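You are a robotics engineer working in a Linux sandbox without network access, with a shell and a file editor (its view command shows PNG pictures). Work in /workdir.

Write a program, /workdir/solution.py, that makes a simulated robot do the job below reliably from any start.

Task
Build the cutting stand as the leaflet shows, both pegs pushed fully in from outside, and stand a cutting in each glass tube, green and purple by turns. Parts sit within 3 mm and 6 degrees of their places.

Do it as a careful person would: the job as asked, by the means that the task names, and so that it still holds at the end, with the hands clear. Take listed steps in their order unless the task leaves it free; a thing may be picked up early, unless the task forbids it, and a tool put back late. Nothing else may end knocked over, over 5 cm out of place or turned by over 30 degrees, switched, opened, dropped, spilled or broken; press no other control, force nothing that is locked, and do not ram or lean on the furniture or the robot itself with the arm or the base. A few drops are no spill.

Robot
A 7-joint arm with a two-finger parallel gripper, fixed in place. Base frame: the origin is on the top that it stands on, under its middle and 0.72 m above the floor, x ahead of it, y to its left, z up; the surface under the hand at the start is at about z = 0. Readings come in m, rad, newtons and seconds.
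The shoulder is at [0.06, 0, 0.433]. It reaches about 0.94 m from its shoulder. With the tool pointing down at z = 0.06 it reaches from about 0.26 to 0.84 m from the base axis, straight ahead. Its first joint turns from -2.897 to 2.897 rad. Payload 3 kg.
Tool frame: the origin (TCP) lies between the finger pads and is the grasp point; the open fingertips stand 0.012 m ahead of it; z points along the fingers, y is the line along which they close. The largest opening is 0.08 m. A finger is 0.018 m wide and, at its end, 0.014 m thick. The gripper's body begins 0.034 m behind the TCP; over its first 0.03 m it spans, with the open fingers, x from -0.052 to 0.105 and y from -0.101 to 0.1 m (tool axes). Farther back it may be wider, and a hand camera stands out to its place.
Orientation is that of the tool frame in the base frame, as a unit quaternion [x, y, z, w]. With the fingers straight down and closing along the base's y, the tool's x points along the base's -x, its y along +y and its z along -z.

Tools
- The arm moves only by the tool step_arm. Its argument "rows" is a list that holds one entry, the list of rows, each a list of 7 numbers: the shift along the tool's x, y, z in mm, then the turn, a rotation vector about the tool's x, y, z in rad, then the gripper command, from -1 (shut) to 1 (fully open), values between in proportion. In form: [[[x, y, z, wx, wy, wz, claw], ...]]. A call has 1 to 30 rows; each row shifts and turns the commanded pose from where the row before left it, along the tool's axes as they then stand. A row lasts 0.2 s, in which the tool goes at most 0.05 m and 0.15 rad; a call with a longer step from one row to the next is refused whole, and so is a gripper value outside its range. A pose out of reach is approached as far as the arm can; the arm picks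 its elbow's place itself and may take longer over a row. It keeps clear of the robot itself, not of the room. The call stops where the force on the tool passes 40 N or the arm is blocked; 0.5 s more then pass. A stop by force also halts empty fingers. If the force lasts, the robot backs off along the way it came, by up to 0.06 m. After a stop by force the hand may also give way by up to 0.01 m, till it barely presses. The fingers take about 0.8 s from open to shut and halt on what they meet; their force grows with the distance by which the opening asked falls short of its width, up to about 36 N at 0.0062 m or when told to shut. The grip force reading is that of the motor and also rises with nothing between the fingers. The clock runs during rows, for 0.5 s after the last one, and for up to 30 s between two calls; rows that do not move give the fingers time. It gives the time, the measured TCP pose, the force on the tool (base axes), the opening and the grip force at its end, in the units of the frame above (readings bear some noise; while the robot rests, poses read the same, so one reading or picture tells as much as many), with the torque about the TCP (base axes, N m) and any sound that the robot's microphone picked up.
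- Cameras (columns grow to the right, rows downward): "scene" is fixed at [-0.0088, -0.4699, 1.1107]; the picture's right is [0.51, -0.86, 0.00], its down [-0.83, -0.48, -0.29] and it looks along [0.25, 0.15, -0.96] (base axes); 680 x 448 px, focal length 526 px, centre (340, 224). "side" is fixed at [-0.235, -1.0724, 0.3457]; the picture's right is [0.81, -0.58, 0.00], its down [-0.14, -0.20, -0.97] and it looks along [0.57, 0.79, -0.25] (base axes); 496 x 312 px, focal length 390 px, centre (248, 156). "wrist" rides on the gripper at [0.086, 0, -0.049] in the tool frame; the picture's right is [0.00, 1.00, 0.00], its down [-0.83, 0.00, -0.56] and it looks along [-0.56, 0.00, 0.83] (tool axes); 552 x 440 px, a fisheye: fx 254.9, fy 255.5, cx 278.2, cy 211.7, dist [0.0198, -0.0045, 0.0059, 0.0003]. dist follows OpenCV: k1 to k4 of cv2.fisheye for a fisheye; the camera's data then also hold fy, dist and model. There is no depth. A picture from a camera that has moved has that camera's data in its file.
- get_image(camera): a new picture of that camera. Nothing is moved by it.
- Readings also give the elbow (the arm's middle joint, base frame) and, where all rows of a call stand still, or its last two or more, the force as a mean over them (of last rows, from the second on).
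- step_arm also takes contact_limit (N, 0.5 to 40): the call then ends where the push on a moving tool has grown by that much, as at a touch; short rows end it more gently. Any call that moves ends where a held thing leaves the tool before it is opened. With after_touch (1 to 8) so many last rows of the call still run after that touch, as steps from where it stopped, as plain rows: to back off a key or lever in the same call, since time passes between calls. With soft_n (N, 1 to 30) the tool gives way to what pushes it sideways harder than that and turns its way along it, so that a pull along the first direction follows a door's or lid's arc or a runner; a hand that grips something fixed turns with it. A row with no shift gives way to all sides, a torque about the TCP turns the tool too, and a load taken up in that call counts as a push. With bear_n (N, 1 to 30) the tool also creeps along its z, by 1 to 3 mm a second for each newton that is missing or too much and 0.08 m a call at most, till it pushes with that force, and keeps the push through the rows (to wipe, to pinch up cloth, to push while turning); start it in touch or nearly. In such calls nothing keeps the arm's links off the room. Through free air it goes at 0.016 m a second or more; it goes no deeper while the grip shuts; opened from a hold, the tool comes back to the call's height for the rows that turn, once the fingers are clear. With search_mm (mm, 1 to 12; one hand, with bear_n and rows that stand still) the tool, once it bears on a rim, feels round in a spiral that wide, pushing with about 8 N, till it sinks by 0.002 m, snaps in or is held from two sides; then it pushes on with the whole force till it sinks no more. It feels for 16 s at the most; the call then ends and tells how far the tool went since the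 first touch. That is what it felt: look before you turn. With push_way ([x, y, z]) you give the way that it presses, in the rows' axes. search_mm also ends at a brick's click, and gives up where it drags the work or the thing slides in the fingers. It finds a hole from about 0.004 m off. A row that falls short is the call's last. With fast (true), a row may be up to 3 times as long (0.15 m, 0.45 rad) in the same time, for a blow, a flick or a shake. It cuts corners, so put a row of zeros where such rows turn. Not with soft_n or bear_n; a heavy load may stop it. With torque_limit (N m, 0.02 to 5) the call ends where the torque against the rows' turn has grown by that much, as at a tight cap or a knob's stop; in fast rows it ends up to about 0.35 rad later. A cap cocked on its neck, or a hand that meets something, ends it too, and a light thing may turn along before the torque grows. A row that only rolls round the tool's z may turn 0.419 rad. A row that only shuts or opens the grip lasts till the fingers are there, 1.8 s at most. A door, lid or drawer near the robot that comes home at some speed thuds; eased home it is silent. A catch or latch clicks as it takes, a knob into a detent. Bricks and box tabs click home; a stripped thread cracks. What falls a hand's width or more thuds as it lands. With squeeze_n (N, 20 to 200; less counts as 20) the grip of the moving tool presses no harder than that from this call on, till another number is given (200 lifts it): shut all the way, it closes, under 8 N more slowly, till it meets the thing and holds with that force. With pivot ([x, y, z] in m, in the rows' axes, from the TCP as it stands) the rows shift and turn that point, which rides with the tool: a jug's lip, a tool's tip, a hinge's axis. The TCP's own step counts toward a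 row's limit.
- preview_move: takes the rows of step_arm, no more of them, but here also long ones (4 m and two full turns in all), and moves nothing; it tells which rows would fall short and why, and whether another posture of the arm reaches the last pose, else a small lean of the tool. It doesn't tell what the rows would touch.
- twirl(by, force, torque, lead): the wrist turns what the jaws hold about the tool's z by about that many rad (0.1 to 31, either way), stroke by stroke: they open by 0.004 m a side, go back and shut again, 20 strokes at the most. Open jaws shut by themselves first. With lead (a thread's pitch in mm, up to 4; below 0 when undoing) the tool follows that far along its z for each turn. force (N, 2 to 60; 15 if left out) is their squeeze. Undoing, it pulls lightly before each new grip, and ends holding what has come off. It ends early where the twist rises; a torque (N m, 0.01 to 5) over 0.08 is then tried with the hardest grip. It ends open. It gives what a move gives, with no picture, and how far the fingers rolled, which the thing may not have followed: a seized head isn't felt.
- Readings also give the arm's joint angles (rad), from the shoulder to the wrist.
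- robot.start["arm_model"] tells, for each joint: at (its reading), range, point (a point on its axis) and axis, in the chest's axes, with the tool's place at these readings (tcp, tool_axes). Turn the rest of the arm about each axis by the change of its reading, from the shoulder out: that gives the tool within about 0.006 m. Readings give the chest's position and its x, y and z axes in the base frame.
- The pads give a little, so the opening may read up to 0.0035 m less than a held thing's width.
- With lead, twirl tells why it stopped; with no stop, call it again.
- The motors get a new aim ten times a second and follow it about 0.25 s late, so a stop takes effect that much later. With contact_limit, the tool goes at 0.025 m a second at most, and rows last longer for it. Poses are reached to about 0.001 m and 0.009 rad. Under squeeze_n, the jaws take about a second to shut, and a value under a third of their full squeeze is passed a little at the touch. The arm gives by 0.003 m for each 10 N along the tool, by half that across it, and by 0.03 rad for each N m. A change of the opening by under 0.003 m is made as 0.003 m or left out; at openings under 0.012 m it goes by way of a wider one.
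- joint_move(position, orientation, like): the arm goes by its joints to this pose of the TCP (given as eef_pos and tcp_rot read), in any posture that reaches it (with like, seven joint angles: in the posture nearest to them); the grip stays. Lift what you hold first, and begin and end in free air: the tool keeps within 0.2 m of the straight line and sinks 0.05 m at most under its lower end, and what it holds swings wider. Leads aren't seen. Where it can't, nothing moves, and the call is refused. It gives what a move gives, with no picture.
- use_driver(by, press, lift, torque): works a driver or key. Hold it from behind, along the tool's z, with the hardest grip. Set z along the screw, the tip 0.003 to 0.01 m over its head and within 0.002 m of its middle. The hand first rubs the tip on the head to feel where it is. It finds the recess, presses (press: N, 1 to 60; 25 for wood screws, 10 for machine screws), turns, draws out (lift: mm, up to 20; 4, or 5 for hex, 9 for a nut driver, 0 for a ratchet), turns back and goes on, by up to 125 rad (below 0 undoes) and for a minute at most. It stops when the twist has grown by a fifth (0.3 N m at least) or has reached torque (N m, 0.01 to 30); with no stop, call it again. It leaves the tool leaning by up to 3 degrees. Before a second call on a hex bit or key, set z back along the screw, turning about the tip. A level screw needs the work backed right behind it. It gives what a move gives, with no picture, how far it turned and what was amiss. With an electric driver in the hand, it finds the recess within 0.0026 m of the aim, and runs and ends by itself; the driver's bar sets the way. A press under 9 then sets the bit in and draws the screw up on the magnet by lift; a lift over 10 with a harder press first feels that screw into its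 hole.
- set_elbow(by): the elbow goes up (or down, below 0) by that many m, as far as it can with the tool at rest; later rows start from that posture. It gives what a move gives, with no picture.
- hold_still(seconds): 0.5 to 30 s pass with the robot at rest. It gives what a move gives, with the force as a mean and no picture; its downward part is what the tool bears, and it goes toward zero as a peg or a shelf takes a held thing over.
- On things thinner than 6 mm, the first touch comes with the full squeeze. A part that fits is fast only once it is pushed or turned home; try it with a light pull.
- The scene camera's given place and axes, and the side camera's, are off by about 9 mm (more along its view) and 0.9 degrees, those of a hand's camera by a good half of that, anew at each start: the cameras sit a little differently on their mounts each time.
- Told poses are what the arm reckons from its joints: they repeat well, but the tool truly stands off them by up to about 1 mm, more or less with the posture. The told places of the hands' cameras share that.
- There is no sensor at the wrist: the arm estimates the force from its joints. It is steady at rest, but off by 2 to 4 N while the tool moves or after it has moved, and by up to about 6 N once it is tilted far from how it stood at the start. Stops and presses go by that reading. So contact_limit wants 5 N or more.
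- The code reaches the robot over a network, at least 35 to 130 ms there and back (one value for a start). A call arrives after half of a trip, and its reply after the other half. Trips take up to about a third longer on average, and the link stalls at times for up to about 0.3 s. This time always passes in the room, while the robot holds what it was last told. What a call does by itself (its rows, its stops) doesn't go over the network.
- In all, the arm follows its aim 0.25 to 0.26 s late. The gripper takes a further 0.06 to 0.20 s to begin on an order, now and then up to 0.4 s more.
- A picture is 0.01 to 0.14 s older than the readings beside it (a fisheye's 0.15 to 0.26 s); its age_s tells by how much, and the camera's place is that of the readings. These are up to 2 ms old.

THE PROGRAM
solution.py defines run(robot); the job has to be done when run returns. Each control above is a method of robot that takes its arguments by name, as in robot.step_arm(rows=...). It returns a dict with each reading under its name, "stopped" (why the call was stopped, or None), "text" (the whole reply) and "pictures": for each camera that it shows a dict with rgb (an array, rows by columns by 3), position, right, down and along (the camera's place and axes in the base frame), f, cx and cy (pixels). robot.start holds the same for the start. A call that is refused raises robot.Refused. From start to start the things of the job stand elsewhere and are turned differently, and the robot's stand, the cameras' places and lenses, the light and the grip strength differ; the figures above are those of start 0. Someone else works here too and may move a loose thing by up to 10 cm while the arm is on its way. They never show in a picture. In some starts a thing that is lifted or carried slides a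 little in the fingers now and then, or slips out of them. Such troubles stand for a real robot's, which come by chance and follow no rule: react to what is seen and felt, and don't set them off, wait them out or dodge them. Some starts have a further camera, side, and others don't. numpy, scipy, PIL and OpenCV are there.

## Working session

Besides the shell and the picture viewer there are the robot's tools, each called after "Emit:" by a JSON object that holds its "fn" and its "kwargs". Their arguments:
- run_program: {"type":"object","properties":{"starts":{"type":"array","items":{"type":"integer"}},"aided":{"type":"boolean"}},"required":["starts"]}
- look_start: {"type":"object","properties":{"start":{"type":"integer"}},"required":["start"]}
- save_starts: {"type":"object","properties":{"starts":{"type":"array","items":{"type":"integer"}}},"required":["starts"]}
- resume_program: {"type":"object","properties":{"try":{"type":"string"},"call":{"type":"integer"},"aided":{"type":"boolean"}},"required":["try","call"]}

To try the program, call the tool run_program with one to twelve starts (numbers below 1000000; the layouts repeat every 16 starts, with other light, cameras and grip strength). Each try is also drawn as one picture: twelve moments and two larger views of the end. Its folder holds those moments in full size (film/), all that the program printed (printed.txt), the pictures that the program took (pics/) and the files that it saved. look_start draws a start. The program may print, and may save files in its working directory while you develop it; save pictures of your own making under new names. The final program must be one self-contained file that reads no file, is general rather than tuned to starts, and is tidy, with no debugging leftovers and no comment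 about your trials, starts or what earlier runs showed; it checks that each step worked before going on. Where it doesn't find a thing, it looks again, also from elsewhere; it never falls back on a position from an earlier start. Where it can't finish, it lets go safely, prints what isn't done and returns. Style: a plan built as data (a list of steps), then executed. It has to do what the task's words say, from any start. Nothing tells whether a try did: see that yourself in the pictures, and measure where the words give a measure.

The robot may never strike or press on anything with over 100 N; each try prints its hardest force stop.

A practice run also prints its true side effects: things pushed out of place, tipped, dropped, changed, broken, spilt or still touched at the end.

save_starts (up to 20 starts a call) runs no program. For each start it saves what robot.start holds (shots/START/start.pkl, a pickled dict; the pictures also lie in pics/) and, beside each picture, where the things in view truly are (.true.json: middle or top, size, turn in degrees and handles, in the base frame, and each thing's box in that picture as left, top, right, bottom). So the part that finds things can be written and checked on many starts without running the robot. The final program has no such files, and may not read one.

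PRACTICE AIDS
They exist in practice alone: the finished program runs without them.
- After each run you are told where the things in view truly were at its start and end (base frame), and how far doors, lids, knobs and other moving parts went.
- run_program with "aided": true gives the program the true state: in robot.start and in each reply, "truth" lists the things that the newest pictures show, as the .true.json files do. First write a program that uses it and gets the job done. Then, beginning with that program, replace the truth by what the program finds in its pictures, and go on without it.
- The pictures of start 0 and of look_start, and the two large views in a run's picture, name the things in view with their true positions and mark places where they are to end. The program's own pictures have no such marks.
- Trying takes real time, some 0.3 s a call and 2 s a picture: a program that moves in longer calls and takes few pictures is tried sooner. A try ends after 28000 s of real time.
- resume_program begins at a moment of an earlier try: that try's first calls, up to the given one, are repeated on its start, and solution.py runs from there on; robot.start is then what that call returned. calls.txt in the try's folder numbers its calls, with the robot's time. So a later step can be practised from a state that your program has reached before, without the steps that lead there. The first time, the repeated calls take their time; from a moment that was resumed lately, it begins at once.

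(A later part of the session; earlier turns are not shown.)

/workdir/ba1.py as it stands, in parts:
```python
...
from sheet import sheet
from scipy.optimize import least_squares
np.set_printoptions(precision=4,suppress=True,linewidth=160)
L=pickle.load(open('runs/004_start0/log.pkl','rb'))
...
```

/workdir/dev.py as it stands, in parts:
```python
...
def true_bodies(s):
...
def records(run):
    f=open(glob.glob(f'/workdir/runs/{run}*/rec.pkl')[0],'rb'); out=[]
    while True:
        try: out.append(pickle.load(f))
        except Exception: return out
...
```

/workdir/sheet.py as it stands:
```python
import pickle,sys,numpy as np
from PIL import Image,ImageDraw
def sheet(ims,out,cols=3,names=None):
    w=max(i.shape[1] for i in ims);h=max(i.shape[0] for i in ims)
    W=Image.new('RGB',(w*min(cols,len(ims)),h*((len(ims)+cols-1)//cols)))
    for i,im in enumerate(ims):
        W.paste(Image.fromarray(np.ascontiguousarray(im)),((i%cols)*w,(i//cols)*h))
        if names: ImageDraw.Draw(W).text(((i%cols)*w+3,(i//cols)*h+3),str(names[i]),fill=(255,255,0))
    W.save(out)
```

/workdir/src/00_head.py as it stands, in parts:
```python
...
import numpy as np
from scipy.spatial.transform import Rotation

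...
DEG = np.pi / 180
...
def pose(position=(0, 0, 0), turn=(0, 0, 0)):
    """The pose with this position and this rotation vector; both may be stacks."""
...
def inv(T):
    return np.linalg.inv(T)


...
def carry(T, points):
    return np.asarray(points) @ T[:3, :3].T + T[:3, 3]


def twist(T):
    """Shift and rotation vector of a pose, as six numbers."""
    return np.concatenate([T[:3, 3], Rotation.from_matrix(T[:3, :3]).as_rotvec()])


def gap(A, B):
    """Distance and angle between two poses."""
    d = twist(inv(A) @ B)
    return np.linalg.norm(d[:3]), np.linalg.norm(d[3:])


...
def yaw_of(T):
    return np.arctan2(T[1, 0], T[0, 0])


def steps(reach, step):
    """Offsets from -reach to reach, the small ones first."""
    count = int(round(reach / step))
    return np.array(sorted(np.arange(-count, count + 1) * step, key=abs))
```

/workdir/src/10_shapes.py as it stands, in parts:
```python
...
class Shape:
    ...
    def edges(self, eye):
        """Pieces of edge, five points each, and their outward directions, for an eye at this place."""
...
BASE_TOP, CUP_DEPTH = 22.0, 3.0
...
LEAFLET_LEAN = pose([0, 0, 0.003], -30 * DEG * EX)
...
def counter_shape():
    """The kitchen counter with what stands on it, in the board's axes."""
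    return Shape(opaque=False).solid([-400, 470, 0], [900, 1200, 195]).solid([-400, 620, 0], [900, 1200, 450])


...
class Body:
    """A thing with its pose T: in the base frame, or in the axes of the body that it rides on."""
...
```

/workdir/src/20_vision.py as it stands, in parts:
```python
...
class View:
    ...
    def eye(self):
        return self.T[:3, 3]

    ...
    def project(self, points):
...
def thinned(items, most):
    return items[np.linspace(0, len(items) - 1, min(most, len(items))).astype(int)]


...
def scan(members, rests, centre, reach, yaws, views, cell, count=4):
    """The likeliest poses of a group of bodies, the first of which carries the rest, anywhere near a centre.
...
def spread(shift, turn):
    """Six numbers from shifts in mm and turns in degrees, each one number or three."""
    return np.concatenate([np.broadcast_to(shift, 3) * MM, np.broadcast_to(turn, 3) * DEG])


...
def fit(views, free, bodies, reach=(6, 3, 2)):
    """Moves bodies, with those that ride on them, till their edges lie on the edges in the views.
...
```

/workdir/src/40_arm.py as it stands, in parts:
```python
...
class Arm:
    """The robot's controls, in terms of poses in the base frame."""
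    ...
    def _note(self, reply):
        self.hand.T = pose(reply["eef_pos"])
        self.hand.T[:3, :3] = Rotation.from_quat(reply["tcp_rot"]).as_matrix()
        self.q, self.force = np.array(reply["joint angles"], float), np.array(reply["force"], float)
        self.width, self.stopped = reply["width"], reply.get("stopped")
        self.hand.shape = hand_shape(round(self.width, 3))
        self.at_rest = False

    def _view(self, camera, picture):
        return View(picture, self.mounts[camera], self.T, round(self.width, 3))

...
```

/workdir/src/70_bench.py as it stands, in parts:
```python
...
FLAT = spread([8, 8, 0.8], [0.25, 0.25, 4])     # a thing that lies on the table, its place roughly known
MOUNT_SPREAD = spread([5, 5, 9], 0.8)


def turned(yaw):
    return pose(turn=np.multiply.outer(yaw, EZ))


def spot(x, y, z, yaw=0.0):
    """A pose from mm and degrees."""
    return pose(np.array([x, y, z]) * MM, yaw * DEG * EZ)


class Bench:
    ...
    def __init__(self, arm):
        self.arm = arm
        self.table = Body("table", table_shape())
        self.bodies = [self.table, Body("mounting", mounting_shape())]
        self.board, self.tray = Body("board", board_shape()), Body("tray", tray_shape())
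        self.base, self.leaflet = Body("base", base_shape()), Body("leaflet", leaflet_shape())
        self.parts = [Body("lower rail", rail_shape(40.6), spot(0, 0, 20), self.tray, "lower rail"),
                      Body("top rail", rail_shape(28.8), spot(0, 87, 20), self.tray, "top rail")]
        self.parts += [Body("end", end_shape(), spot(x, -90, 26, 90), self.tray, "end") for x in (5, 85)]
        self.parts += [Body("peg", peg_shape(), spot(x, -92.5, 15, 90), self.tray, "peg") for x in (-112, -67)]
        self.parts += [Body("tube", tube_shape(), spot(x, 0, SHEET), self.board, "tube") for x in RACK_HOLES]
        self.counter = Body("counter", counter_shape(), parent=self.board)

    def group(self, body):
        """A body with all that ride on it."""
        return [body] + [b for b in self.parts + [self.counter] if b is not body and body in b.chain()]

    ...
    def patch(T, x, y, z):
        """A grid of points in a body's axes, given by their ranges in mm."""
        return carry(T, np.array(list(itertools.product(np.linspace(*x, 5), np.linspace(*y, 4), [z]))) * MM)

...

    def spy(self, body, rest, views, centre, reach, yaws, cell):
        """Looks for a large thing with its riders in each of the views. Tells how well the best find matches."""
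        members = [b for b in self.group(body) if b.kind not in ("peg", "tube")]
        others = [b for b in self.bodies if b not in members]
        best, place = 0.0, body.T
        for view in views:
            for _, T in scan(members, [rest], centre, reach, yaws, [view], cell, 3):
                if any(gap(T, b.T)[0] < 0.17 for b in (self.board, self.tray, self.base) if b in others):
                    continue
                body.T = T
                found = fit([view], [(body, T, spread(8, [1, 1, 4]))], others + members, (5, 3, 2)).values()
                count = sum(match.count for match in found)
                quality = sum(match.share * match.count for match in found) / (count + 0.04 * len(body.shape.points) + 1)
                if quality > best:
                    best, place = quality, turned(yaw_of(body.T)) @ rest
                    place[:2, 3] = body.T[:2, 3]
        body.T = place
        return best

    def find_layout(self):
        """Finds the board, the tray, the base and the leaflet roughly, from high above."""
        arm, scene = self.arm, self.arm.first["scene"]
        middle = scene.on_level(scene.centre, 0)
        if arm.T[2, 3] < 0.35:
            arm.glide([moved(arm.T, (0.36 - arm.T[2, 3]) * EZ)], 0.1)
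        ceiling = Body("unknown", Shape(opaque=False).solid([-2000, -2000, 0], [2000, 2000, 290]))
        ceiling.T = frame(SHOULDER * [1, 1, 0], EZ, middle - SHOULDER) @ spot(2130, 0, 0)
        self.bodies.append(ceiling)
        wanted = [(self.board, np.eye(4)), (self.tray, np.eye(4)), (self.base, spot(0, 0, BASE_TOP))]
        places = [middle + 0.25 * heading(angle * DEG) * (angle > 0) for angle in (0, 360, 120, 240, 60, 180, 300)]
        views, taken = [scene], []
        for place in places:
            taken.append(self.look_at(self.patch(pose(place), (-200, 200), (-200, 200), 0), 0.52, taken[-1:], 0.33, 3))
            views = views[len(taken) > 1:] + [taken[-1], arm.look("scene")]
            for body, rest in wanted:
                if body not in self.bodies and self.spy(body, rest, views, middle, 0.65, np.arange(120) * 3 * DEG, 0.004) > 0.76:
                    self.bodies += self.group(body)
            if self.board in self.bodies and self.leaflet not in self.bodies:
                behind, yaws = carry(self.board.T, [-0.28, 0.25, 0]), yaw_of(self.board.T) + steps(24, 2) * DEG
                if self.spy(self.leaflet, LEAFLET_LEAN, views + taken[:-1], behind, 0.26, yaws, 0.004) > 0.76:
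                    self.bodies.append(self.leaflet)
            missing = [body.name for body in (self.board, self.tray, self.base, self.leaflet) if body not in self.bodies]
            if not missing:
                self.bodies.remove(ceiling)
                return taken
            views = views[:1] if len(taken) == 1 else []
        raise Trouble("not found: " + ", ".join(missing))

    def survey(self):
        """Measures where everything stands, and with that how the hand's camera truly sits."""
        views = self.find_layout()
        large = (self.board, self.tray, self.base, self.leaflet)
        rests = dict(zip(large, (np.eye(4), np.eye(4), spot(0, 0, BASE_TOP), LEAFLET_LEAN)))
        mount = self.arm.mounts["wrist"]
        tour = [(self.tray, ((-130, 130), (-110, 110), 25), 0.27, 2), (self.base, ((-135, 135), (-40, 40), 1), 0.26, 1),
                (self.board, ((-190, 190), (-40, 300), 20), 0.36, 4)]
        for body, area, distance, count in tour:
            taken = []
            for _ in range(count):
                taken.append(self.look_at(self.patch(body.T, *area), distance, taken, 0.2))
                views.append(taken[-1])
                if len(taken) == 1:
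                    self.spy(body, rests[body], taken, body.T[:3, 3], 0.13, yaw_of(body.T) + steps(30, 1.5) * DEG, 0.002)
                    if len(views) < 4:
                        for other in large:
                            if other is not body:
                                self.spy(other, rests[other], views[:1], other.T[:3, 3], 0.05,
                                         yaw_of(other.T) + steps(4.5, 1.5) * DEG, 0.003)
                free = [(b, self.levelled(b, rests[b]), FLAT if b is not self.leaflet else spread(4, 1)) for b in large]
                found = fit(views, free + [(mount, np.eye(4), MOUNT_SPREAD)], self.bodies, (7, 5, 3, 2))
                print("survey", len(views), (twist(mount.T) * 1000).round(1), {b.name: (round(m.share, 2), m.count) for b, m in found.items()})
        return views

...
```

Emit:
{"fn": "run_program", "kwargs": {"starts": [9,10,11,12,13,14,15]}}

```text
start 9: the program ran to its end; ended at 56 s after 27 calls; force stops 0; side effects: none; picture: runs/007_start9/film.png
truly, at the start (base frame, m): cutting stand base middle [0.339, 0.368, 0.011], turned 106.0 degrees; stand end middle [0.2, 0.138, 0.067], turned 94.0 degrees; cross peg middle [0.396, 0.149, 0.015], turned -57.0 degrees; stand end middle [0.279, 0.143, 0.067], turned 94.0 degrees; cross peg middle [0.351, 0.147, 0.015], turned -57.0 degrees; lower rail middle [0.29, 0.054, 0.02], turned -176.0 degrees; top rail middle [0.296, -0.033, 0.02], turned -176.0 degrees; glass tube middle [0.335, 0.59, 0.066], turned 90.0 degrees; mint cutting middle [0.22, 0.553, 0.011], turned 76.0 degrees; glass tube middle [0.335, 0.64, 0.066], turned 90.0 degrees; inch plant cutting middle [0.221, 0.738, 0.086], turned 91.0 degrees; glass tube middle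 [0.335, 0.69, 0.066], turned 90.0 degrees; mint cutting middle [0.132, 0.661, 0.013], turned 131.0 degrees; glass tube middle [0.335, 0.74, 0.066], turned 90.0 degrees; inch plant cutting middle [0.267, 0.789, 0.039], turned -163.0 degrees; glass tube middle [0.335, 0.79, 0.066], turned 90.0 degrees
truly, at the end (base frame, m): cutting stand base middle [0.339, 0.368, 0.011], turned 106.0 degrees; stand end middle [0.2, 0.138, 0.067], turned 94.0 degrees; cross peg middle [0.396, 0.149, 0.015], turned -57.0 degrees; stand end middle [0.279, 0.143, 0.067], turned 94.0 degrees; cross peg middle [0.351, 0.147, 0.015], turned -57.0 degrees; lower rail middle [0.29, 0.054, 0.02], turned -176.0 degrees; top rail middle [0.296, -0.033, 0.02], turned -176.0 degrees; glass tube middle [0.335, 0.59, 0.066], turned 90.0 degrees; mint cutting middle [0.22, 0.553, 0.011], turned 76.0 degrees; glass tube middle [0.335, 0.64, 0.066], turned 90.0 degrees; inch plant cutting middle [0.221, 0.738, 0.086], turned 91.0 degrees; glass tube middle [0.335, 0.69, 0.066], turned 90.0 degrees; mint cutting middle [0.132, 0.661, 0.013], turned 131.0 degrees; glass tube middle [0.335, 0.74, 0.066], turned 90.0 degrees; inch plant cutting middle [0.267, 0.789, 0.039], turned -163.0 degrees; glass tube middle [0.335, 0.79, 0.066], turned 90.0 degrees
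survey 2 [ 2.6  2.3 -7.  -4.7 -5.8  5. ] {'board': (0.89, 186), 'tube': (0.35, 2), 'counter': (0.0, 0), 'tray': (0.83, 148), 'lower rail': (0.9, 311), 'top rail': (0.96, 386), 'end': (0.9, 116), 'peg': (0.97, 36), 'base': (0.86, 217), 'leaflet': (0.86, 231)}
survey 3 [ 0.9  3.1 -7.8 -4.2 -3.8  4.6] {'board': (0.88, 204), 'tube': (0.39, 8), 'counter': (0.0, 0), 'tray': (0.88, 233), 'lower rail': (0.9, 469), 'top rail': (0.97, 568), 'end': (0.85, 202), 'peg': (0.92, 62), 'base': (0.87, 307), 'leaflet': (0.86, 315)}
survey 4 [ 2.5  2.7 -7.6 -4.4 -4.3  4.8] {'board': (0.89, 267), 'tube': (0.37, 2), 'counter': (0.0, 0), 'tray': (0.9, 289), 'lower rail': (0.9, 470), 'top rail': (0.97, 568), 'end': (0.84, 215), 'peg': (0.94, 88), 'base': (0.89, 487), 'leaflet': (0.89, 377)}
survey 5 [ 2.4  2.3 -7.7 -4.8 -4.8  5. ] {'board': (0.84, 512), 'tube': (0.45, 35), 'counter': (0.0, 0), 'tray': (0.89, 289), 'lower rail': (0.9, 469), 'top rail': (0.97, 568), 'end': (0.83, 214), 'peg': (0.94, 88), 'base': (0.9, 575), 'leaflet': (0.89, 466)}
survey 6 [ 2.4  2.  -7.8 -5.2 -6.3  5.5] {'board': (0.86, 749), 'tube': (0.43, 46), 'counter': (0.0, 0), 'tray': (0.9, 331), 'lower rail': (0.89, 526), 'top rail': (0.97, 605), 'end': (0.84, 213), 'peg': (0.94, 94), 'base': (0.91, 763), 'leaflet': (0.92, 573)}
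survey 7 [ 2.4  2.3 -7.8 -4.7 -6.2  5.2] {'board': (0.86, 990), 'tube': (0.55, 79), 'counter': (0.0, 0), 'tray': (0.9, 331), 'lower rail': (0.89, 521), 'top rail': (0.97, 605), 'end': (0.84, 214), 'peg': (0.93, 95), 'base': (0.91, 836), 'leaflet': (0.91, 679)}
survey 8 [ 2.4  2.3 -7.8 -4.6 -6.2  5.2] {'board': (0.84, 1222), 'tube': (0.61, 112), 'counter': (0.0, 0), 'tray': (0.9, 331), 'lower rail': (0.89, 521), 'top rail': (0.97, 605), 'end': (0.84, 214), 'peg': (0.93, 95), 'base': (0.89, 985), 'leaflet': (0.91, 735)}
real 108 cpu 26

start 10: the program ran to its end; ended at 61 s after 26 calls; force stops 0; side effects: none; picture: runs/007_start10/film.png
truly, at the start (base frame, m): cutting stand base middle [0.4, -0.342, 0.011], turned 3.0 degrees; stand end middle [0.195, -0.185, 0.067], turned 0.0 degrees; cross peg middle [0.194, -0.382, 0.015], turned -150.0 degrees; stand end middle [0.195, -0.265, 0.067], turned 0.0 degrees; cross peg middle [0.194, -0.337, 0.015], turned -150.0 degrees; lower rail middle [0.105, -0.27, 0.02], turned 90.0 degrees; top rail middle [0.018, -0.27, 0.02], turned 90.0 degrees; glass tube middle [0.654, -0.341, 0.066], turned 2.0 degrees; mint cutting middle [0.609, -0.167, 0.013], turned -121.0 degrees; glass tube middle [0.704, -0.339, 0.066], turned 2.0 degrees; inch plant cutting middle [0.79, -0.117, 0.01], turned -73.0 degrees; glass tube middle [0.754, -0.337, 0.066], turned 2.0 degrees; mint cutting middle [0.699, -0.222, 0.086], turned 2.0 degrees; glass tube middle [0.804, -0.335, 0.066], turned 2.0 degrees; inch plant cutting middle [0.886, -0.23, 0.013], turned -45.0 degrees; glass tube middle [0.853, -0.333, 0.066], turned 2.0 degrees
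truly, at the end (base frame, m): cutting stand base middle [0.4, -0.342, 0.011], turned 3.0 degrees; stand end middle [0.195, -0.185, 0.067], turned 0.0 degrees; cross peg middle [0.194, -0.382, 0.015], turned -150.0 degrees; stand end middle [0.195, -0.265, 0.067], turned 0.0 degrees; cross peg middle [0.194, -0.337, 0.015], turned -150.0 degrees; lower rail middle [0.105, -0.27, 0.02], turned 90.0 degrees; top rail middle [0.018, -0.27, 0.02], turned 90.0 degrees; glass tube middle [0.654, -0.341, 0.066], turned 2.0 degrees; mint cutting middle [0.609, -0.167, 0.013], turned -121.0 degrees; glass tube middle [0.704, -0.339, 0.066], turned 2.0 degrees; inch plant cutting middle [0.79, -0.117, 0.01], turned -73.0 degrees; glass tube middle [0.754, -0.337, 0.066], turned 2.0 degrees; mint cutting middle [0.699, -0.222, 0.086], turned 2.0 degrees; glass tube middle [0.804, -0.335, 0.066], turned 2.0 degrees; inch plant cutting middle [0.886, -0.23, 0.013], turned -45.0 degrees; glass tube middle [0.853, -0.333, 0.066], turned 2.0 degrees
survey 2 [-4.1 -0.7 -3.1 -2.8 -0.1  4.9] {'board': (0.83, 238), 'tube': (0.77, 33), 'counter': (0.0, 0), 'tray': (0.93, 151), 'lower rail': (0.87, 298), 'top rail': (0.96, 359), 'end': (0.85, 99), 'peg': (0.94, 54), 'base': (0.84, 337), 'leaflet': (0.95, 181)}
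survey 3 [-1.8 -1.7 -2.7 -2.7 -2.5 12.3] {'board': (0.83, 241), 'tube': (0.77, 33), 'counter': (0.0, 0), 'tray': (0.91, 223), 'lower rail': (0.89, 480), 'top rail': (0.94, 603), 'end': (0.84, 188), 'peg': (0.92, 77), 'base': (0.84, 419), 'leaflet': (0.95, 233)}
survey 4 [-2.6 -1.5 -3.3 -4.2 -0.2  9.2] {'board': (0.83, 456), 'tube': (0.62, 47), 'counter': (0.0, 0), 'tray': (0.88, 292), 'lower rail': (0.89, 611), 'top rail': (0.94, 745), 'end': (0.81, 273), 'peg': (0.91, 81), 'base': (0.84, 601), 'leaflet': (0.92, 331)}
survey 5 [-2.7 -1.2 -3.6 -3.8  0.2  8.6] {'board': (0.82, 695), 'tube': (0.58, 80), 'counter': (0.0, 0), 'tray': (0.89, 296), 'lower rail': (0.89, 611), 'top rail': (0.95, 744), 'end': (0.81, 271), 'peg': (0.91, 81), 'base': (0.85, 678), 'leaflet': (0.88, 452)}
survey 6 [-2.6 -1.2 -3.4 -3.7  0.1  8.6] {'board': (0.82, 942), 'tube': (0.57, 101), 'counter': (0.0, 0), 'tray': (0.9, 296), 'lower rail': (0.89, 609), 'top rail': (0.94, 744), 'end': (0.82, 271), 'peg': (0.91, 81), 'base': (0.85, 713), 'leaflet': (0.91, 581)}
survey 7 [-2.7 -0.5 -3.7 -2.2  0.3  8.5] {'board': (0.82, 1194), 'tube': (0.7, 134), 'counter': (0.0, 0), 'tray': (0.87, 329), 'lower rail': (0.89, 659), 'top rail': (0.94, 749), 'end': (0.82, 294), 'peg': (0.9, 79), 'base': (0.84, 837), 'leaflet': (0.91, 676)}
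survey 8 [-2.9 -0.8 -3.6 -2.8  0.4  8.4] {'board': (0.79, 1453), 'tube': (0.65, 159), 'counter': (0.0, 0), 'tray': (0.84, 332), 'lower rail': (0.89, 658), 'top rail': (0.94, 753), 'end': (0.81, 295), 'peg': (0.9, 79), 'base': (0.84, 891), 'leaflet': (0.9, 742)}
real 105 cpu 27

start 11: the program ran to its end; ended at 56 s after 26 calls; force stops 0; side effects: none; picture: runs/007_start11/film.png
truly, at the start (base frame, m): cutting stand base middle [0.319, 0.381, 0.011], turned 86.0 degrees; stand end middle [0.198, 0.142, 0.067], turned 85.0 degrees; cross peg middle [0.394, 0.122, 0.015], turned -66.0 degrees; stand end middle [0.278, 0.134, 0.067], turned 85.0 degrees; cross peg middle [0.35, 0.126, 0.015], turned -66.0 degrees; lower rail middle [0.274, 0.044, 0.02], turned 175.0 degrees; top rail middle [0.266, -0.043, 0.02], turned 175.0 degrees; glass tube middle [0.336, 0.591, 0.066], turned 92.0 degrees; mint cutting middle [0.219, 0.587, 0.086], turned 92.0 degrees; glass tube middle [0.334, 0.641, 0.066], turned 92.0 degrees; inch plant cutting middle [0.214, 0.736, 0.086], turned 92.0 degrees; glass tube middle [0.332, 0.691, 0.066], turned 92.0 degrees; mint cutting middle [0.217, 0.637, 0.086], turned 92.0 degrees; glass tube middle [0.331, 0.741, 0.066], turned 92.0 degrees; inch plant cutting middle [0.291, 0.772, 0.012], turned 177.0 degrees; glass tube middle [0.329, 0.791, 0.066], turned 92.0 degrees
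truly, at the end (base frame, m): cutting stand base middle [0.319, 0.381, 0.011], turned 86.0 degrees; stand end middle [0.198, 0.142, 0.067], turned 85.0 degrees; cross peg middle [0.394, 0.122, 0.015], turned -66.0 degrees; stand end middle [0.278, 0.134, 0.067], turned 85.0 degrees; cross peg middle [0.35, 0.126, 0.015], turned -66.0 degrees; lower rail middle [0.274, 0.044, 0.02], turned 175.0 degrees; top rail middle [0.266, -0.043, 0.02], turned 175.0 degrees; glass tube middle [0.336, 0.591, 0.066], turned 92.0 degrees; mint cutting middle [0.219, 0.587, 0.086], turned 92.0 degrees; glass tube middle [0.334, 0.641, 0.066], turned 92.0 degrees; inch plant cutting middle [0.214, 0.736, 0.086], turned 92.0 degrees; glass tube middle [0.332, 0.691, 0.066], turned 92.0 degrees; mint cutting middle [0.217, 0.637, 0.086], turned 92.0 degrees; glass tube middle [0.331, 0.741, 0.066], turned 92.0 degrees; inch plant cutting middle [0.291, 0.772, 0.012], turned 177.0 degrees; glass tube middle [0.329, 0.791, 0.066], turned 92.0 degrees
survey 2 [-2.6 -3.3 -0.1 -4.1  4.5 -2.1] {'board': (0.82, 246), 'tube': (0.6, 33), 'counter': (0.0, 0), 'tray': (0.74, 134), 'lower rail': (0.74, 247), 'top rail': (0.83, 293), 'end': (0.7, 106), 'peg': (0.78, 36), 'base': (0.76, 235), 'leaflet': (0.74, 209)}
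survey 3 [-2.8 -2.6  0.  -2.7  4.5 -2. ] {'board': (0.77, 264), 'tube': (0.6, 33), 'counter': (0.0, 0), 'tray': (0.5, 220), 'lower rail': (0.56, 416), 'top rail': (0.61, 464), 'end': (0.52, 197), 'peg': (0.56, 60), 'base': (0.6, 338), 'leaflet': (0.65, 284)}
survey 4 [-3.5 -2.5 -0.1 -4.9  5.7 -0.2] {'board': (0.55, 505), 'tube': (0.57, 35), 'counter': (0.0, 0), 'tray': (0.48, 289), 'lower rail': (0.55, 437), 'top rail': (0.6, 468), 'end': (0.45, 285), 'peg': (0.46, 83), 'base': (0.48, 544), 'leaflet': (0.58, 375)}
survey 5 [ -3.   -4.7   1.  -11.    2.5   6.2] {'board': (0.5, 760), 'tube': (0.26, 73), 'counter': (0.0, 0), 'tray': (0.5, 289), 'lower rail': (0.55, 443), 'top rail': (0.62, 458), 'end': (0.47, 291), 'peg': (0.43, 81), 'base': (0.47, 636), 'leaflet': (0.56, 474)}
survey 6 [-2.8 -2.5  1.3 -6.1  2.   4.7] {'board': (0.43, 1007), 'tube': (0.26, 104), 'counter': (0.0, 0), 'tray': (0.55, 343), 'lower rail': (0.56, 482), 'top rail': (0.62, 488), 'end': (0.5, 343), 'peg': (0.44, 81), 'base': (0.43, 788), 'leaflet': (0.58, 593)}
survey 7 [-1.9 -2.4  1.3 -6.2 -0.5  3.6] {'board': (0.42, 1242), 'tube': (0.25, 136), 'counter': (0.0, 0), 'tray': (0.52, 382), 'lower rail': (0.55, 483), 'top rail': (0.61, 485), 'end': (0.49, 365), 'peg': (0.47, 83), 'base': (0.44, 956), 'leaflet': (0.53, 763)}
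survey 8 [-1.5 -1.3  0.2 -6.  -1.4  2.3] {'board': (0.4, 1465), 'tube': (0.32, 164), 'counter': (0.0, 0), 'tray': (0.53, 382), 'lower rail': (0.56, 478), 'top rail': (0.62, 488), 'end': (0.48, 359), 'peg': (0.46, 83), 'base': (0.41, 1034), 'leaflet': (0.52, 840)}
real 108 cpu 28

start 12: the program ran to its end; ended at 58 s after 27 calls; force stops 0; side effects: none; picture: runs/007_start12/film.png
truly, at the start (base frame, m): cutting stand base middle [0.328, 0.378, 0.011], turned 76.0 degrees; stand end middle [0.218, 0.131, 0.067], turned 85.0 degrees; cross peg middle [0.414, 0.115, 0.015], turned -65.0 degrees; stand end middle [0.297, 0.125, 0.067], turned 85.0 degrees; cross peg middle [0.369, 0.118, 0.015], turned -65.0 degrees; lower rail middle [0.295, 0.035, 0.02], turned 175.0 degrees; top rail middle [0.288, -0.052, 0.02], turned 175.0 degrees; glass tube middle [0.335, 0.59, 0.066], turned 90.0 degrees; mint cutting middle [0.129, 0.463, 0.009], turned 138.0 degrees; glass tube middle [0.335, 0.64, 0.066], turned 90.0 degrees; inch plant cutting middle [0.143, 0.684, 0.027], turned 169.0 degrees; glass tube middle [0.335, 0.69, 0.066], turned 90.0 degrees; mint cutting middle [0.132, 0.669, 0.013], turned 129.0 degrees; glass tube middle [0.335, 0.74, 0.066], turned 90.0 degrees; inch plant cutting middle [0.178, 0.84, 0.013], turned -50.0 degrees; glass tube middle [0.335, 0.79, 0.066], turned 90.0 degrees
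truly, at the end (base frame, m): cutting stand base middle [0.328, 0.378, 0.011], turned 76.0 degrees; stand end middle [0.218, 0.131, 0.067], turned 85.0 degrees; cross peg middle [0.414, 0.115, 0.015], turned -65.0 degrees; stand end middle [0.297, 0.125, 0.067], turned 85.0 degrees; cross peg middle [0.369, 0.118, 0.015], turned -65.0 degrees; lower rail middle [0.295, 0.035, 0.02], turned 175.0 degrees; top rail middle [0.288, -0.052, 0.02], turned 175.0 degrees; glass tube middle [0.335, 0.59, 0.066], turned 90.0 degrees; mint cutting middle [0.129, 0.463, 0.009], turned 138.0 degrees; glass tube middle [0.335, 0.64, 0.066], turned 90.0 degrees; inch plant cutting middle [0.143, 0.684, 0.027], turned 169.0 degrees; glass tube middle [0.335, 0.69, 0.066], turned 90.0 degrees; mint cutting middle [0.132, 0.669, 0.013], turned 129.0 degrees; glass tube middle [0.335, 0.74, 0.066], turned 90.0 degrees; inch plant cutting middle [0.178, 0.84, 0.013], turned -50.0 degrees; glass tube middle [0.335, 0.79, 0.066], turned 90.0 degrees
survey 2 [-2.6 -1.1  1.7 -3.1 -1.8  2.3] {'board': (0.86, 241), 'tube': (0.47, 33), 'counter': (0.0, 0), 'tray': (0.84, 149), 'lower rail': (0.88, 376), 'top rail': (0.94, 377), 'end': (0.82, 102), 'peg': (0.98, 42), 'base': (0.84, 187), 'leaflet': (0.9, 154)}
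survey 3 [-4.3  1.   2.8  0.1 -2.7  8.2] {'board': (0.87, 258), 'tube': (0.48, 33), 'counter': (0.0, 0), 'tray': (0.88, 234), 'lower rail': (0.87, 543), 'top rail': (0.95, 557), 'end': (0.77, 196), 'peg': (0.94, 66), 'base': (0.83, 275), 'leaflet': (0.9, 221)}
survey 4 [-4.2  1.2  2.1 -0.4 -3.   8.8] {'board': (0.8, 478), 'tube': (0.5, 33), 'counter': (0.0, 0), 'tray': (0.89, 298), 'lower rail': (0.87, 563), 'top rail': (0.95, 557), 'end': (0.75, 288), 'peg': (0.95, 92), 'base': (0.84, 460), 'leaflet': (0.9, 306)}
survey 5 [-4.1  1.4  1.9 -0.3 -3.2  8.8] {'board': (0.81, 708), 'tube': (0.59, 66), 'counter': (0.0, 0), 'tray': (0.89, 298), 'lower rail': (0.87, 563), 'top rail': (0.95, 557), 'end': (0.75, 288), 'peg': (0.95, 92), 'base': (0.86, 559), 'leaflet': (0.92, 426)}
survey 6 [-4.2  1.3  2.  -0.4 -3.4  9.2] {'board': (0.81, 961), 'tube': (0.68, 99), 'counter': (0.0, 0), 'tray': (0.85, 355), 'lower rail': (0.87, 599), 'top rail': (0.95, 586), 'end': (0.76, 329), 'peg': (0.95, 92), 'base': (0.82, 738), 'leaflet': (0.92, 558)}
survey 7 [-4.1  1.1  2.5 -0.5 -3.8  9.5] {'board': (0.83, 1209), 'tube': (0.66, 132), 'counter': (0.0, 0), 'tray': (0.86, 375), 'lower rail': (0.87, 601), 'top rail': (0.95, 586), 'end': (0.76, 338), 'peg': (0.94, 92), 'base': (0.84, 914), 'leaflet': (0.88, 720)}
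survey 8 [-4.1  1.3  2.3 -0.2 -3.9  9.3] {'board': (0.81, 1456), 'tube': (0.61, 165), 'counter': (0.0, 0), 'tray': (0.86, 378), 'lower rail': (0.87, 600), 'top rail': (0.95, 586), 'end': (0.76, 334), 'peg': (0.95, 92), 'base': (0.85, 997), 'leaflet': (0.88, 834)}
real 105 cpu 29

start 13: the program ran to its end; ended at 59 s after 27 calls; force stops 0; side effects: none; picture: runs/007_start13/film.png
truly, at the start (base frame, m): cutting stand base middle [0.341, 0.35, 0.011], turned 90.0 degrees; stand end middle [0.194, 0.112, 0.067], turned 93.0 degrees; cross peg middle [0.391, 0.121, 0.015], turned -58.0 degrees; stand end middle [0.274, 0.116, 0.067], turned 93.0 degrees; cross peg middle [0.346, 0.118, 0.015], turned -58.0 degrees; lower rail middle [0.283, 0.026, 0.02], turned -177.0 degrees; top rail middle [0.287, -0.061, 0.02], turned -177.0 degrees; glass tube middle [0.335, 0.59, 0.066], turned 90.0 degrees; mint cutting middle [0.242, 0.573, 0.013], turned -23.0 degrees; glass tube middle [0.335, 0.64, 0.066], turned 90.0 degrees; inch plant cutting middle [0.127, 0.76, 0.012], turned -166.0 degrees; glass tube middle [0.335, 0.69, 0.066], turned 90.0 degrees; mint cutting middle [0.131, 0.606, 0.014], turned -19.0 degrees; glass tube middle [0.335, 0.74, 0.066], turned 90.0 degrees; inch plant cutting middle [0.23, 0.819, 0.013], turned 39.0 degrees; glass tube middle [0.335, 0.79, 0.066], turned 90.0 degrees
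truly, at the end (base frame, m): cutting stand base middle [0.341, 0.35, 0.011], turned 90.0 degrees; stand end middle [0.194, 0.112, 0.067], turned 93.0 degrees; cross peg middle [0.391, 0.121, 0.015], turned -58.0 degrees; stand end middle [0.274, 0.116, 0.067], turned 93.0 degrees; cross peg middle [0.346, 0.118, 0.015], turned -58.0 degrees; lower rail middle [0.283, 0.026, 0.02], turned -177.0 degrees; top rail middle [0.287, -0.061, 0.02], turned -177.0 degrees; glass tube middle [0.335, 0.59, 0.066], turned 90.0 degrees; mint cutting middle [0.242, 0.573, 0.013], turned -23.0 degrees; glass tube middle [0.335, 0.64, 0.066], turned 90.0 degrees; inch plant cutting middle [0.127, 0.76, 0.012], turned -166.0 degrees; glass tube middle [0.335, 0.69, 0.066], turned 90.0 degrees; mint cutting middle [0.131, 0.606, 0.014], turned -19.0 degrees; glass tube middle [0.335, 0.74, 0.066], turned 90.0 degrees; inch plant cutting middle [0.23, 0.819, 0.013], turned 39.0 degrees; glass tube middle [0.335, 0.79, 0.066], turned 90.0 degrees
survey 2 [ 4.1  5.4  4.3  8.8 -7.1 -8.2] {'board': (0.76, 254), 'tube': (0.42, 33), 'counter': (0.0, 0), 'tray': (0.64, 140), 'lower rail': (0.69, 247), 'top rail': (0.79, 322), 'end': (0.51, 95), 'peg': (0.98, 26), 'base': (0.69, 251), 'leaflet': (0.89, 163)}
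survey 3 [  3.6   4.    4.    7.7  -9.3 -13.1] {'board': (0.76, 254), 'tube': (0.41, 33), 'counter': (0.0, 0), 'tray': (0.44, 232), 'lower rail': (0.53, 430), 'top rail': (0.63, 557), 'end': (0.41, 127), 'peg': (0.57, 64), 'base': (0.53, 371), 'leaflet': (0.83, 176)}
survey 4 [  3.4   0.5   4.2   3.5  -6.1 -16. ] {'board': (0.64, 372), 'tube': (0.42, 33), 'counter': (0.0, 0), 'tray': (0.56, 281), 'lower rail': (0.56, 424), 'top rail': (0.67, 543), 'end': (0.43, 135), 'peg': (0.44, 82), 'base': (0.48, 564), 'leaflet': (0.72, 226)}
survey 5 [  2.9   0.2   3.9   1.5  -4.5 -15.2] {'board': (0.43, 598), 'tube': (0.39, 66), 'counter': (0.0, 0), 'tray': (0.51, 278), 'lower rail': (0.56, 426), 'top rail': (0.66, 543), 'end': (0.44, 135), 'peg': (0.43, 82), 'base': (0.44, 649), 'leaflet': (0.62, 336)}
survey 6 [  4.8   0.3   4.7   4.   -8.7 -17.9] {'board': (0.38, 851), 'tube': (0.29, 99), 'counter': (0.0, 0), 'tray': (0.49, 332), 'lower rail': (0.56, 483), 'top rail': (0.65, 571), 'end': (0.38, 195), 'peg': (0.45, 83), 'base': (0.43, 782), 'leaflet': (0.54, 487)}
survey 7 [  5.4   0.3   5.1   4.9 -10.4 -18.3] {'board': (0.34, 1089), 'tube': (0.37, 132), 'counter': (0.0, 0), 'tray': (0.47, 362), 'lower rail': (0.54, 483), 'top rail': (0.64, 572), 'end': (0.38, 200), 'peg': (0.45, 84), 'base': (0.39, 918), 'leaflet': (0.5, 664)}
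survey 8 [  6.3   2.5   4.5  10.1 -13.8 -19.2] {'board': (0.33, 1319), 'tube': (0.34, 165), 'counter': (0.0, 0), 'tray': (0.51, 364), 'lower rail': (0.51, 494), 'top rail': (0.65, 580), 'end': (0.4, 197), 'peg': (0.41, 87), 'base': (0.36, 973), 'leaflet': (0.54, 757)}
real 105 cpu 27

start 14: the program ran to its end; ended at 58 s after 26 calls; force stops 0; side effects: none; picture: runs/007_start14/film.png
truly, at the start (base frame, m): cutting stand base middle [0.337, 0.39, 0.011], turned 65.0 degrees; stand end middle [0.227, 0.131, 0.067], turned 85.0 degrees; cross peg middle [0.423, 0.112, 0.015], turned -66.0 degrees; stand end middle [0.306, 0.124, 0.067], turned 85.0 degrees; cross peg middle [0.378, 0.116, 0.015], turned -66.0 degrees; lower rail middle [0.303, 0.034, 0.02], turned 175.0 degrees; top rail middle [0.295, -0.053, 0.02], turned 175.0 degrees; glass tube middle [0.335, 0.59, 0.066], turned 90.0 degrees; mint cutting middle [0.213, 0.55, 0.013], turned 81.0 degrees; glass tube middle [0.335, 0.64, 0.066], turned 90.0 degrees; inch plant cutting middle [0.218, 0.739, 0.086], turned 90.0 degrees; glass tube middle [0.335, 0.69, 0.066], turned 90.0 degrees; mint cutting middle [0.218, 0.64, 0.086], turned 90.0 degrees; glass tube middle [0.335, 0.74, 0.066], turned 90.0 degrees; inch plant cutting middle [0.05, 0.758, 0.008], turned -125.0 degrees; glass tube middle [0.335, 0.79, 0.066], turned 90.0 degrees
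truly, at the end (base frame, m): cutting stand base middle [0.337, 0.39, 0.011], turned 65.0 degrees; stand end middle [0.227, 0.131, 0.067], turned 85.0 degrees; cross peg middle [0.423, 0.112, 0.015], turned -66.0 degrees; stand end middle [0.306, 0.124, 0.067], turned 85.0 degrees; cross peg middle [0.378, 0.116, 0.015], turned -66.0 degrees; lower rail middle [0.303, 0.034, 0.02], turned 175.0 degrees; top rail middle [0.295, -0.053, 0.02], turned 175.0 degrees; glass tube middle [0.335, 0.59, 0.066], turned 90.0 degrees; mint cutting middle [0.213, 0.55, 0.013], turned 81.0 degrees; glass tube middle [0.335, 0.64, 0.066], turned 90.0 degrees; inch plant cutting middle [0.218, 0.739, 0.086], turned 90.0 degrees; glass tube middle [0.335, 0.69, 0.066], turned 90.0 degrees; mint cutting middle [0.218, 0.64, 0.086], turned 90.0 degrees; glass tube middle [0.335, 0.74, 0.066], turned 90.0 degrees; inch plant cutting middle [0.05, 0.758, 0.008], turned -125.0 degrees; glass tube middle [0.335, 0.79, 0.066], turned 90.0 degrees
survey 2 [-0.7 -2.2 -2.7  1.1  7.4  4.4] {'board': (0.78, 287), 'tube': (0.7, 33), 'counter': (0.0, 0), 'tray': (0.92, 156), 'lower rail': (0.87, 303), 'top rail': (0.97, 279), 'end': (0.85, 118), 'peg': (0.9, 46), 'base': (0.86, 239), 'leaflet': (0.83, 227)}
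survey 3 [ 0.2 -1.7 -2.  -0.1  8.1  0.9] {'board': (0.78, 288), 'tube': (0.7, 33), 'counter': (0.0, 0), 'tray': (0.89, 228), 'lower rail': (0.87, 557), 'top rail': (0.98, 511), 'end': (0.86, 197), 'peg': (0.92, 69), 'base': (0.86, 240), 'leaflet': (0.82, 231)}
survey 4 [-0.4 -1.7 -2.1 -0.4 10.7 -1.4] {'board': (0.81, 492), 'tube': (0.77, 46), 'counter': (0.0, 0), 'tray': (0.91, 286), 'lower rail': (0.87, 657), 'top rail': (0.98, 634), 'end': (0.85, 270), 'peg': (0.91, 74), 'base': (0.87, 427), 'leaflet': (0.84, 282)}
survey 5 [-0.4 -1.8 -1.8 -0.4 10.6 -1. ] {'board': (0.81, 733), 'tube': (0.74, 79), 'counter': (0.0, 0), 'tray': (0.91, 287), 'lower rail': (0.87, 657), 'top rail': (0.98, 635), 'end': (0.85, 270), 'peg': (0.91, 74), 'base': (0.87, 548), 'leaflet': (0.87, 413)}
survey 6 [-0.3 -1.8 -1.7 -0.3 10.2 -0.9] {'board': (0.82, 986), 'tube': (0.76, 112), 'counter': (0.0, 0), 'tray': (0.92, 287), 'lower rail': (0.87, 657), 'top rail': (0.98, 634), 'end': (0.85, 270), 'peg': (0.91, 76), 'base': (0.88, 625), 'leaflet': (0.84, 565)}
survey 7 [-0.3 -1.6 -1.9  0.  10.1 -0.9] {'board': (0.83, 1245), 'tube': (0.74, 145), 'counter': (0.0, 0), 'tray': (0.9, 344), 'lower rail': (0.87, 694), 'top rail': (0.98, 662), 'end': (0.86, 311), 'peg': (0.91, 76), 'base': (0.86, 771), 'leaflet': (0.85, 684)}
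survey 8 [-0.3 -1.6 -2.1  0.1 10.1 -1. ] {'board': (0.82, 1505), 'tube': (0.74, 171), 'counter': (0.0, 0), 'tray': (0.9, 343), 'lower rail': (0.87, 694), 'top rail': (0.98, 658), 'end': (0.86, 310), 'peg': (0.91, 76), 'base': (0.86, 849), 'leaflet': (0.85, 781)}
real 101 cpu 26

start 15: the program ran to its end; ended at 55 s after 27 calls; force stops 0; side effects: none; picture: runs/007_start15/film.png
truly, at the start (base frame, m): cutting stand base middle [0.213, -0.324, 0.011], turned -74.0 degrees; stand end middle [0.353, -0.068, 0.067], turned -91.0 degrees; cross peg middle [0.156, -0.064, 0.015], turned 119.0 degrees; stand end middle [0.273, -0.067, 0.067], turned -91.0 degrees; cross peg middle [0.201, -0.065, 0.015], turned 119.0 degrees; lower rail middle [0.269, 0.023, 0.02], turned -1.0 degrees; top rail middle [0.269, 0.11, 0.02], turned -1.0 degrees; glass tube middle [0.215, -0.54, 0.066], turned -90.0 degrees; mint cutting middle [0.37, -0.472, 0.013], turned 176.0 degrees; glass tube middle [0.215, -0.59, 0.066], turned -90.0 degrees; inch plant cutting middle [0.332, -0.689, 0.086], turned -90.0 degrees; glass tube middle [0.215, -0.64, 0.066], turned -90.0 degrees; mint cutting middle [0.462, -0.597, 0.014], turned 11.0 degrees; glass tube middle [0.215, -0.69, 0.066], turned -90.0 degrees; inch plant cutting middle [0.394, -0.772, 0.012], turned -85.0 degrees; glass tube middle [0.215, -0.74, 0.066], turned -90.0 degrees
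truly, at the end (base frame, m): cutting stand base middle [0.213, -0.324, 0.011], turned -74.0 degrees; stand end middle [0.353, -0.068, 0.067], turned -91.0 degrees; cross peg middle [0.156, -0.064, 0.015], turned 119.0 degrees; stand end middle [0.273, -0.067, 0.067], turned -91.0 degrees; cross peg middle [0.201, -0.065, 0.015], turned 119.0 degrees; lower rail middle [0.269, 0.023, 0.02], turned -1.0 degrees; top rail middle [0.269, 0.11, 0.02], turned -1.0 degrees; glass tube middle [0.215, -0.54, 0.066], turned -90.0 degrees; mint cutting middle [0.37, -0.472, 0.013], turned 176.0 degrees; glass tube middle [0.215, -0.59, 0.066], turned -90.0 degrees; inch plant cutting middle [0.332, -0.689, 0.086], turned -90.0 degrees; glass tube middle [0.215, -0.64, 0.066], turned -90.0 degrees; mint cutting middle [0.462, -0.597, 0.014], turned 11.0 degrees; glass tube middle [0.215, -0.69, 0.066], turned -90.0 degrees; inch plant cutting middle [0.394, -0.772, 0.012], turned -85.0 degrees; glass tube middle [0.215, -0.74, 0.066], turned -90.0 degrees
survey 2 [-0.9  5.3 -0.4 16.1  0.2 -5.9] {'board': (0.86, 240), 'tube': (0.6, 33), 'counter': (0.0, 0), 'tray': (0.88, 112), 'lower rail': (0.89, 218), 'top rail': (0.94, 242), 'end': (0.86, 81), 'peg': (0.64, 21), 'base': (0.86, 250), 'leaflet': (0.94, 131)}
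survey 3 [-1.5  6.1 -0.4 16.2  0.2 -5.9] {'board': (0.84, 249), 'tube': (0.61, 33), 'counter': (0.0, 0), 'tray': (0.64, 195), 'lower rail': (0.65, 371), 'top rail': (0.66, 456), 'end': (0.59, 166), 'peg': (0.51, 46), 'base': (0.74, 313), 'leaflet': (0.93, 137)}
survey 4 [-1.1  6.1 -0.8 15.  -1.8 -6.5] {'board': (0.64, 404), 'tube': (0.62, 33), 'counter': (0.0, 0), 'tray': (0.53, 256), 'lower rail': (0.6, 501), 'top rail': (0.66, 512), 'end': (0.55, 183), 'peg': (0.41, 69), 'base': (0.55, 500), 'leaflet': (0.71, 229)}
survey 5 [-3.1  5.8 -0.1 15.3  2.  -5.4] {'board': (0.56, 664), 'tube': (0.4, 71), 'counter': (0.0, 0), 'tray': (0.54, 258), 'lower rail': (0.6, 520), 'top rail': (0.65, 511), 'end': (0.57, 195), 'peg': (0.4, 69), 'base': (0.63, 688), 'leaflet': (0.68, 296)}
survey 6 [-2.5  6.2 -0.5 15.9  0.7 -6.5] {'board': (0.46, 897), 'tube': (0.39, 81), 'counter': (0.0, 0), 'tray': (0.57, 283), 'lower rail': (0.61, 560), 'top rail': (0.66, 546), 'end': (0.6, 193), 'peg': (0.45, 73), 'base': (0.57, 864), 'leaflet': (0.69, 391)}
survey 7 [-2.4  6.1 -0.6 15.8  0.9 -6.4] {'board': (0.43, 1155), 'tube': (0.36, 114), 'counter': (0.0, 0), 'tray': (0.57, 284), 'lower rail': (0.61, 557), 'top rail': (0.65, 544), 'end': (0.58, 191), 'peg': (0.41, 73), 'base': (0.54, 951), 'leaflet': (0.62, 491)}
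survey 8 [-1.9  5.5 -0.3 15.3  0.4 -6.4] {'board': (0.43, 1408), 'tube': (0.39, 148), 'counter': (0.0, 0), 'tray': (0.58, 334), 'lower rail': (0.62, 553), 'top rail': (0.66, 546), 'end': (0.58, 200), 'peg': (0.44, 73), 'base': (0.53, 1090), 'leaflet': (0.62, 581)}
real 102 cpu 26
```

```bash
cd /workdir && python - <<'E'
import re
p='src/70_bench.py'
s=open(p).read()
a=s.index("    def spy(self"); b=s.index("    def find_layout")
s=s[:a]+'''    def spy(self, body, views, centre, reach, yaws, cell):
        """Looks for a large thing with its riders in each of the views, and notes where it shows in them."""
        members = [b for b in self.group(body) if b.kind not in ("peg", "tube")]
        others = [b for b in self.bodies if b not in members]
        place, seen = body.T, False
        for view in views:
            best, sighting = GOOD_MATCH, None
            for _, T in scan(members, [self.rests[body]], centre, reach, yaws, [view], cell, 3):
                if any(gap(T, b.T)[0] < 0.17 for b in (self.board, self.tray, self.base) if b in others):
                    continue
                body.T = T
                found = fit([view], [(body, T, spread(8, [1, 1, 4]))], others + members, (5, 3, 2)).values()
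                count = sum(match.count for match in found)
                quality = sum(match.share * match.count for match in found) / (count + 0.04 * len(body.shape.points) + 1)
                if quality > best:
                    points = thinned(np.concatenate([view.edges(b, others + members)[:, 2] for b in members]), 16)
                    best, place = quality, self.levelled(body)
                    sighting = (view, body, carry(inv(body.T), points), view.project(points))
            if sighting:
                seen = True
                self.sightings.append(sighting)
        body.T = place
        return seen

    def levelled(self, body):
        """The pose in which a large thing would rest exactly."""
        T = turned(yaw_of(body.T)) @ self.rests[body]
        T[:2, 3] = body.T[:2, 3]
        return T

    def calibrate(self, views):
        """Sets the cameras' mounts and the large things' places so that they agree with the sightings and the views."""
        mounts = list(dict.fromkeys(view.mount for view, _, _, _ in self.sightings))
        large = {body: self.levelled(body) for body in self.rests}

        def misses(x):
            for mount, (shift, turn) in zip(mounts, x[3 * len(large):].reshape(-1, 6) * MOUNT_SPREAD.reshape(2, 3)):
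                mount.T = pose(shift, turn)
            for (body, T), (dx, dy, yaw) in zip(large.items(), 0.03 * x.reshape(-1, 3)):
                body.T = turned(yaw) @ T
                body.T[:3, 3] = T[:3, 3] + [dx, dy, 0]
            return np.concatenate([(view.project(carry(body.T, points)) - pixels).ravel()
                                   for view, body, points, pixels in self.sightings] + [x])

        misses(least_squares(misses, np.zeros(3 * len(large) + 6 * len(mounts)), loss="soft_l1", max_nfev=40).x)
        free = [(b, self.levelled(b), spread(4, 1) if b is self.leaflet else FLAT) for b in large]
        return fit(views, free + [(mount, np.eye(4), MOUNT_SPREAD) for mount in mounts], self.bodies, (4, 3, 2, 2))

'''+s[b:]
s=s.replace('''x[3 * len(large):].reshape(-1, 6) * MOUNT_SPREAD.reshape(2, 3)''','''x[3 * len(large):].reshape(-1, 2, 3) * MOUNT_SPREAD.reshape(2, 3)''')
s=s.replace('''        wanted = [(self.board, np.eye(4)), (self.tray, np.eye(4)), (self.base, spot(0, 0, BASE_TOP))]
''','')
s=s.replace('''            for body, rest in wanted:
                if body not in self.bodies and self.spy(body, rest, views, middle, 0.65, np.arange(120) * 3 * DEG, 0.004) > 0.76:
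''','''            for body in (self.board, self.tray, self.base):
                if body not in self.bodies and self.spy(body, views, middle, 0.65, np.arange(120) * 3 * DEG, 0.004):
''')
s=s.replace('''self.spy(self.leaflet, LEAFLET_LEAN, views + taken[:-1], behind, 0.26, yaws, 0.004) > 0.76:''','''self.spy(self.leaflet, views + taken[:-1], behind, 0.26, yaws, 0.004):''')
s=s.replace('''[body.name for body in (self.board, self.tray, self.base, self.leaflet) if body not in self.bodies]''','''[body.name for body in self.rests if body not in self.bodies]''')
a=s.index("    def survey(self")
s=s[:a]+'''    def survey(self):
        """Measures where everything stands, and with that how the cameras truly sit."""
        views = self.find_layout()
        tour = [(self.tray, ((-130, 130), (-110, 110), 25), 0.27, 2), (self.base, ((-135, 135), (-40, 40), 1), 0.26, 1),
                (self.board, ((-190, 190), (-40, 300), 20), 0.36, 4)]
        for body, area, distance, count in tour:
            taken = []
            for _ in range(count):
                taken.append(self.look_at(self.patch(body.T, *area), distance, taken, 0.2))
                self.spy(body, taken[-1:], body.T[:3, 3], 0.13, yaw_of(body.T) + steps(30, 1.5) * DEG, 0.002)
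            views += taken
        views.append(self.arm.look("scene"))
        self.calibrate(views)
        return views
'''
s=s.replace('''        self.counter = Body("counter", counter_shape(), parent=self.board)
''','''        self.counter = Body("counter", counter_shape(), parent=self.board)
        self.rests = {self.board: np.eye(4), self.tray: np.eye(4), self.base: spot(0, 0, BASE_TOP), self.leaflet: LEAFLET_LEAN}
        self.sightings = []
''')
s=s.replace('''MOUNT_SPREAD = spread([5, 5, 9], 0.8)
''','''MOUNT_SPREAD = spread([5, 5, 9], 0.8)
GOOD_MATCH = 0.74
''')
open(p,'w').write(s)
p='src/00_head.py'
s=open(p).read()
s=s.replace("from scipy.spatial","from scipy.optimize import least_squares\nfrom scipy.spatial")
open(p,'w').write(s)
E
cat >> dev.py <<'E'
RUNS={0:'005_start0',7:'005_start7',**{s:f'006_start{s}' for s in (1,2,3,4,5,6,8)},**{s:f'007_start{s}' for s in range(9,16)}}
class PicArm(Arm):
    """plays back only the pictures of a run"""
    def __init__(s,run):
        s.L=records(run+'/')
        class R: start=s.L[0][2]
        Arm.__init__(s,R)
        s.pics={c:[o for n,k,o in s.L[1:] if n=='get_image' and k['camera']==c] for c in ('wrist','scene')}
        s.prev={id(o):p for (_,_,p),(n,k,o) in zip(s.L,s.L[1:])}
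    def glide(s,*a,**k): return True
    def look(s,camera='wrist'):
        o=s.pics[camera].pop(0); r=o
        while 'eef_pos' not in r: r=s.prev[id(r)]
        s._note(r); v=s._view(camera,o['pictures'][camera]); s.hand.T=v.tool; return v
class PicBench(Bench):
    def look_at(s,*a,**k): return s.arm.look()
E
cat > t9.py <<'E'
from dev import *
for s in map(int,sys.argv[1:]):
    t=time.time()
    b=PicBench(PicArm(RUNS[s])); cal=b.calibrate; out={}
    b.calibrate=lambda v: out.update(cal(v))
    views=b.survey()
    tb=true_bodies(s)
    print(s,len(views),len(b.sightings),(twist(b.arm.mounts['wrist'].T)*1e3).round(1),(twist(b.arm.mounts['scene'].T)*1e3).round(1),{k.name:round(m.share,2) for k,m in out.items() if m.count},
      [((getattr(b,n).T-tb[n].T)[:3,3]*1e3).round(1) for n in ('base','tray','board')],round(time.time()-t),flush=True)
    pickle.dump(({n:getattr(b,n).T for n in ('base','tray','board','leaflet')},{k:m.T for k,m in b.arm.mounts.items()}),open(f'v/survey{s}.pkl','wb'))
E
(python t9.py 2 11 13 15 3 0 1 4 > /tmp/a.txt 2>&1 &  python t9.py 5 6 7 8 9 10 12 14 > /tmp/b.txt 2>&1; wait); cat /tmp/a.txt /tmp/b.txt
```

```text
Traceback (most recent call last):
  File "/workdir/t9.py", line 4, in <module>
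    b=PicBench(PicArm(RUNS[s])); cal=b.calibrate; out={}
               ~~~~~~^^^^^^^^^
  File "/workdir/dev.py", line 83, in __init__
    s.L=records(run+'/')
        ~~~~~~~^^^^^^^^^
  File "/workdir/dev.py", line 61, in records
    f=open(glob.glob(f'/workdir/runs/{run}*/rec.pkl')[0],'rb'); out=[]
           ~~~~~~~~~~~~~~~~~~~~~~~~~~~~~~~~~~~~~~~~~~^^^
IndexError: list index out of range
Traceback (most recent call last):
  File "/workdir/t9.py", line 4, in <module>
    b=PicBench(PicArm(RUNS[s])); cal=b.calibrate; out={}
               ~~~~~~^^^^^^^^^
  File "/workdir/dev.py", line 83, in __init__
    s.L=records(run+'/')
        ~~~~~~~^^^^^^^^^
  File "/workdir/dev.py", line 61, in records
    f=open(glob.glob(f'/workdir/runs/{run}*/rec.pkl')[0],'rb'); out=[]
           ~~~~~~~~~~~~~~~~~~~~~~~~~~~~~~~~~~~~~~~~~~^^^
IndexError: list index out of range
```

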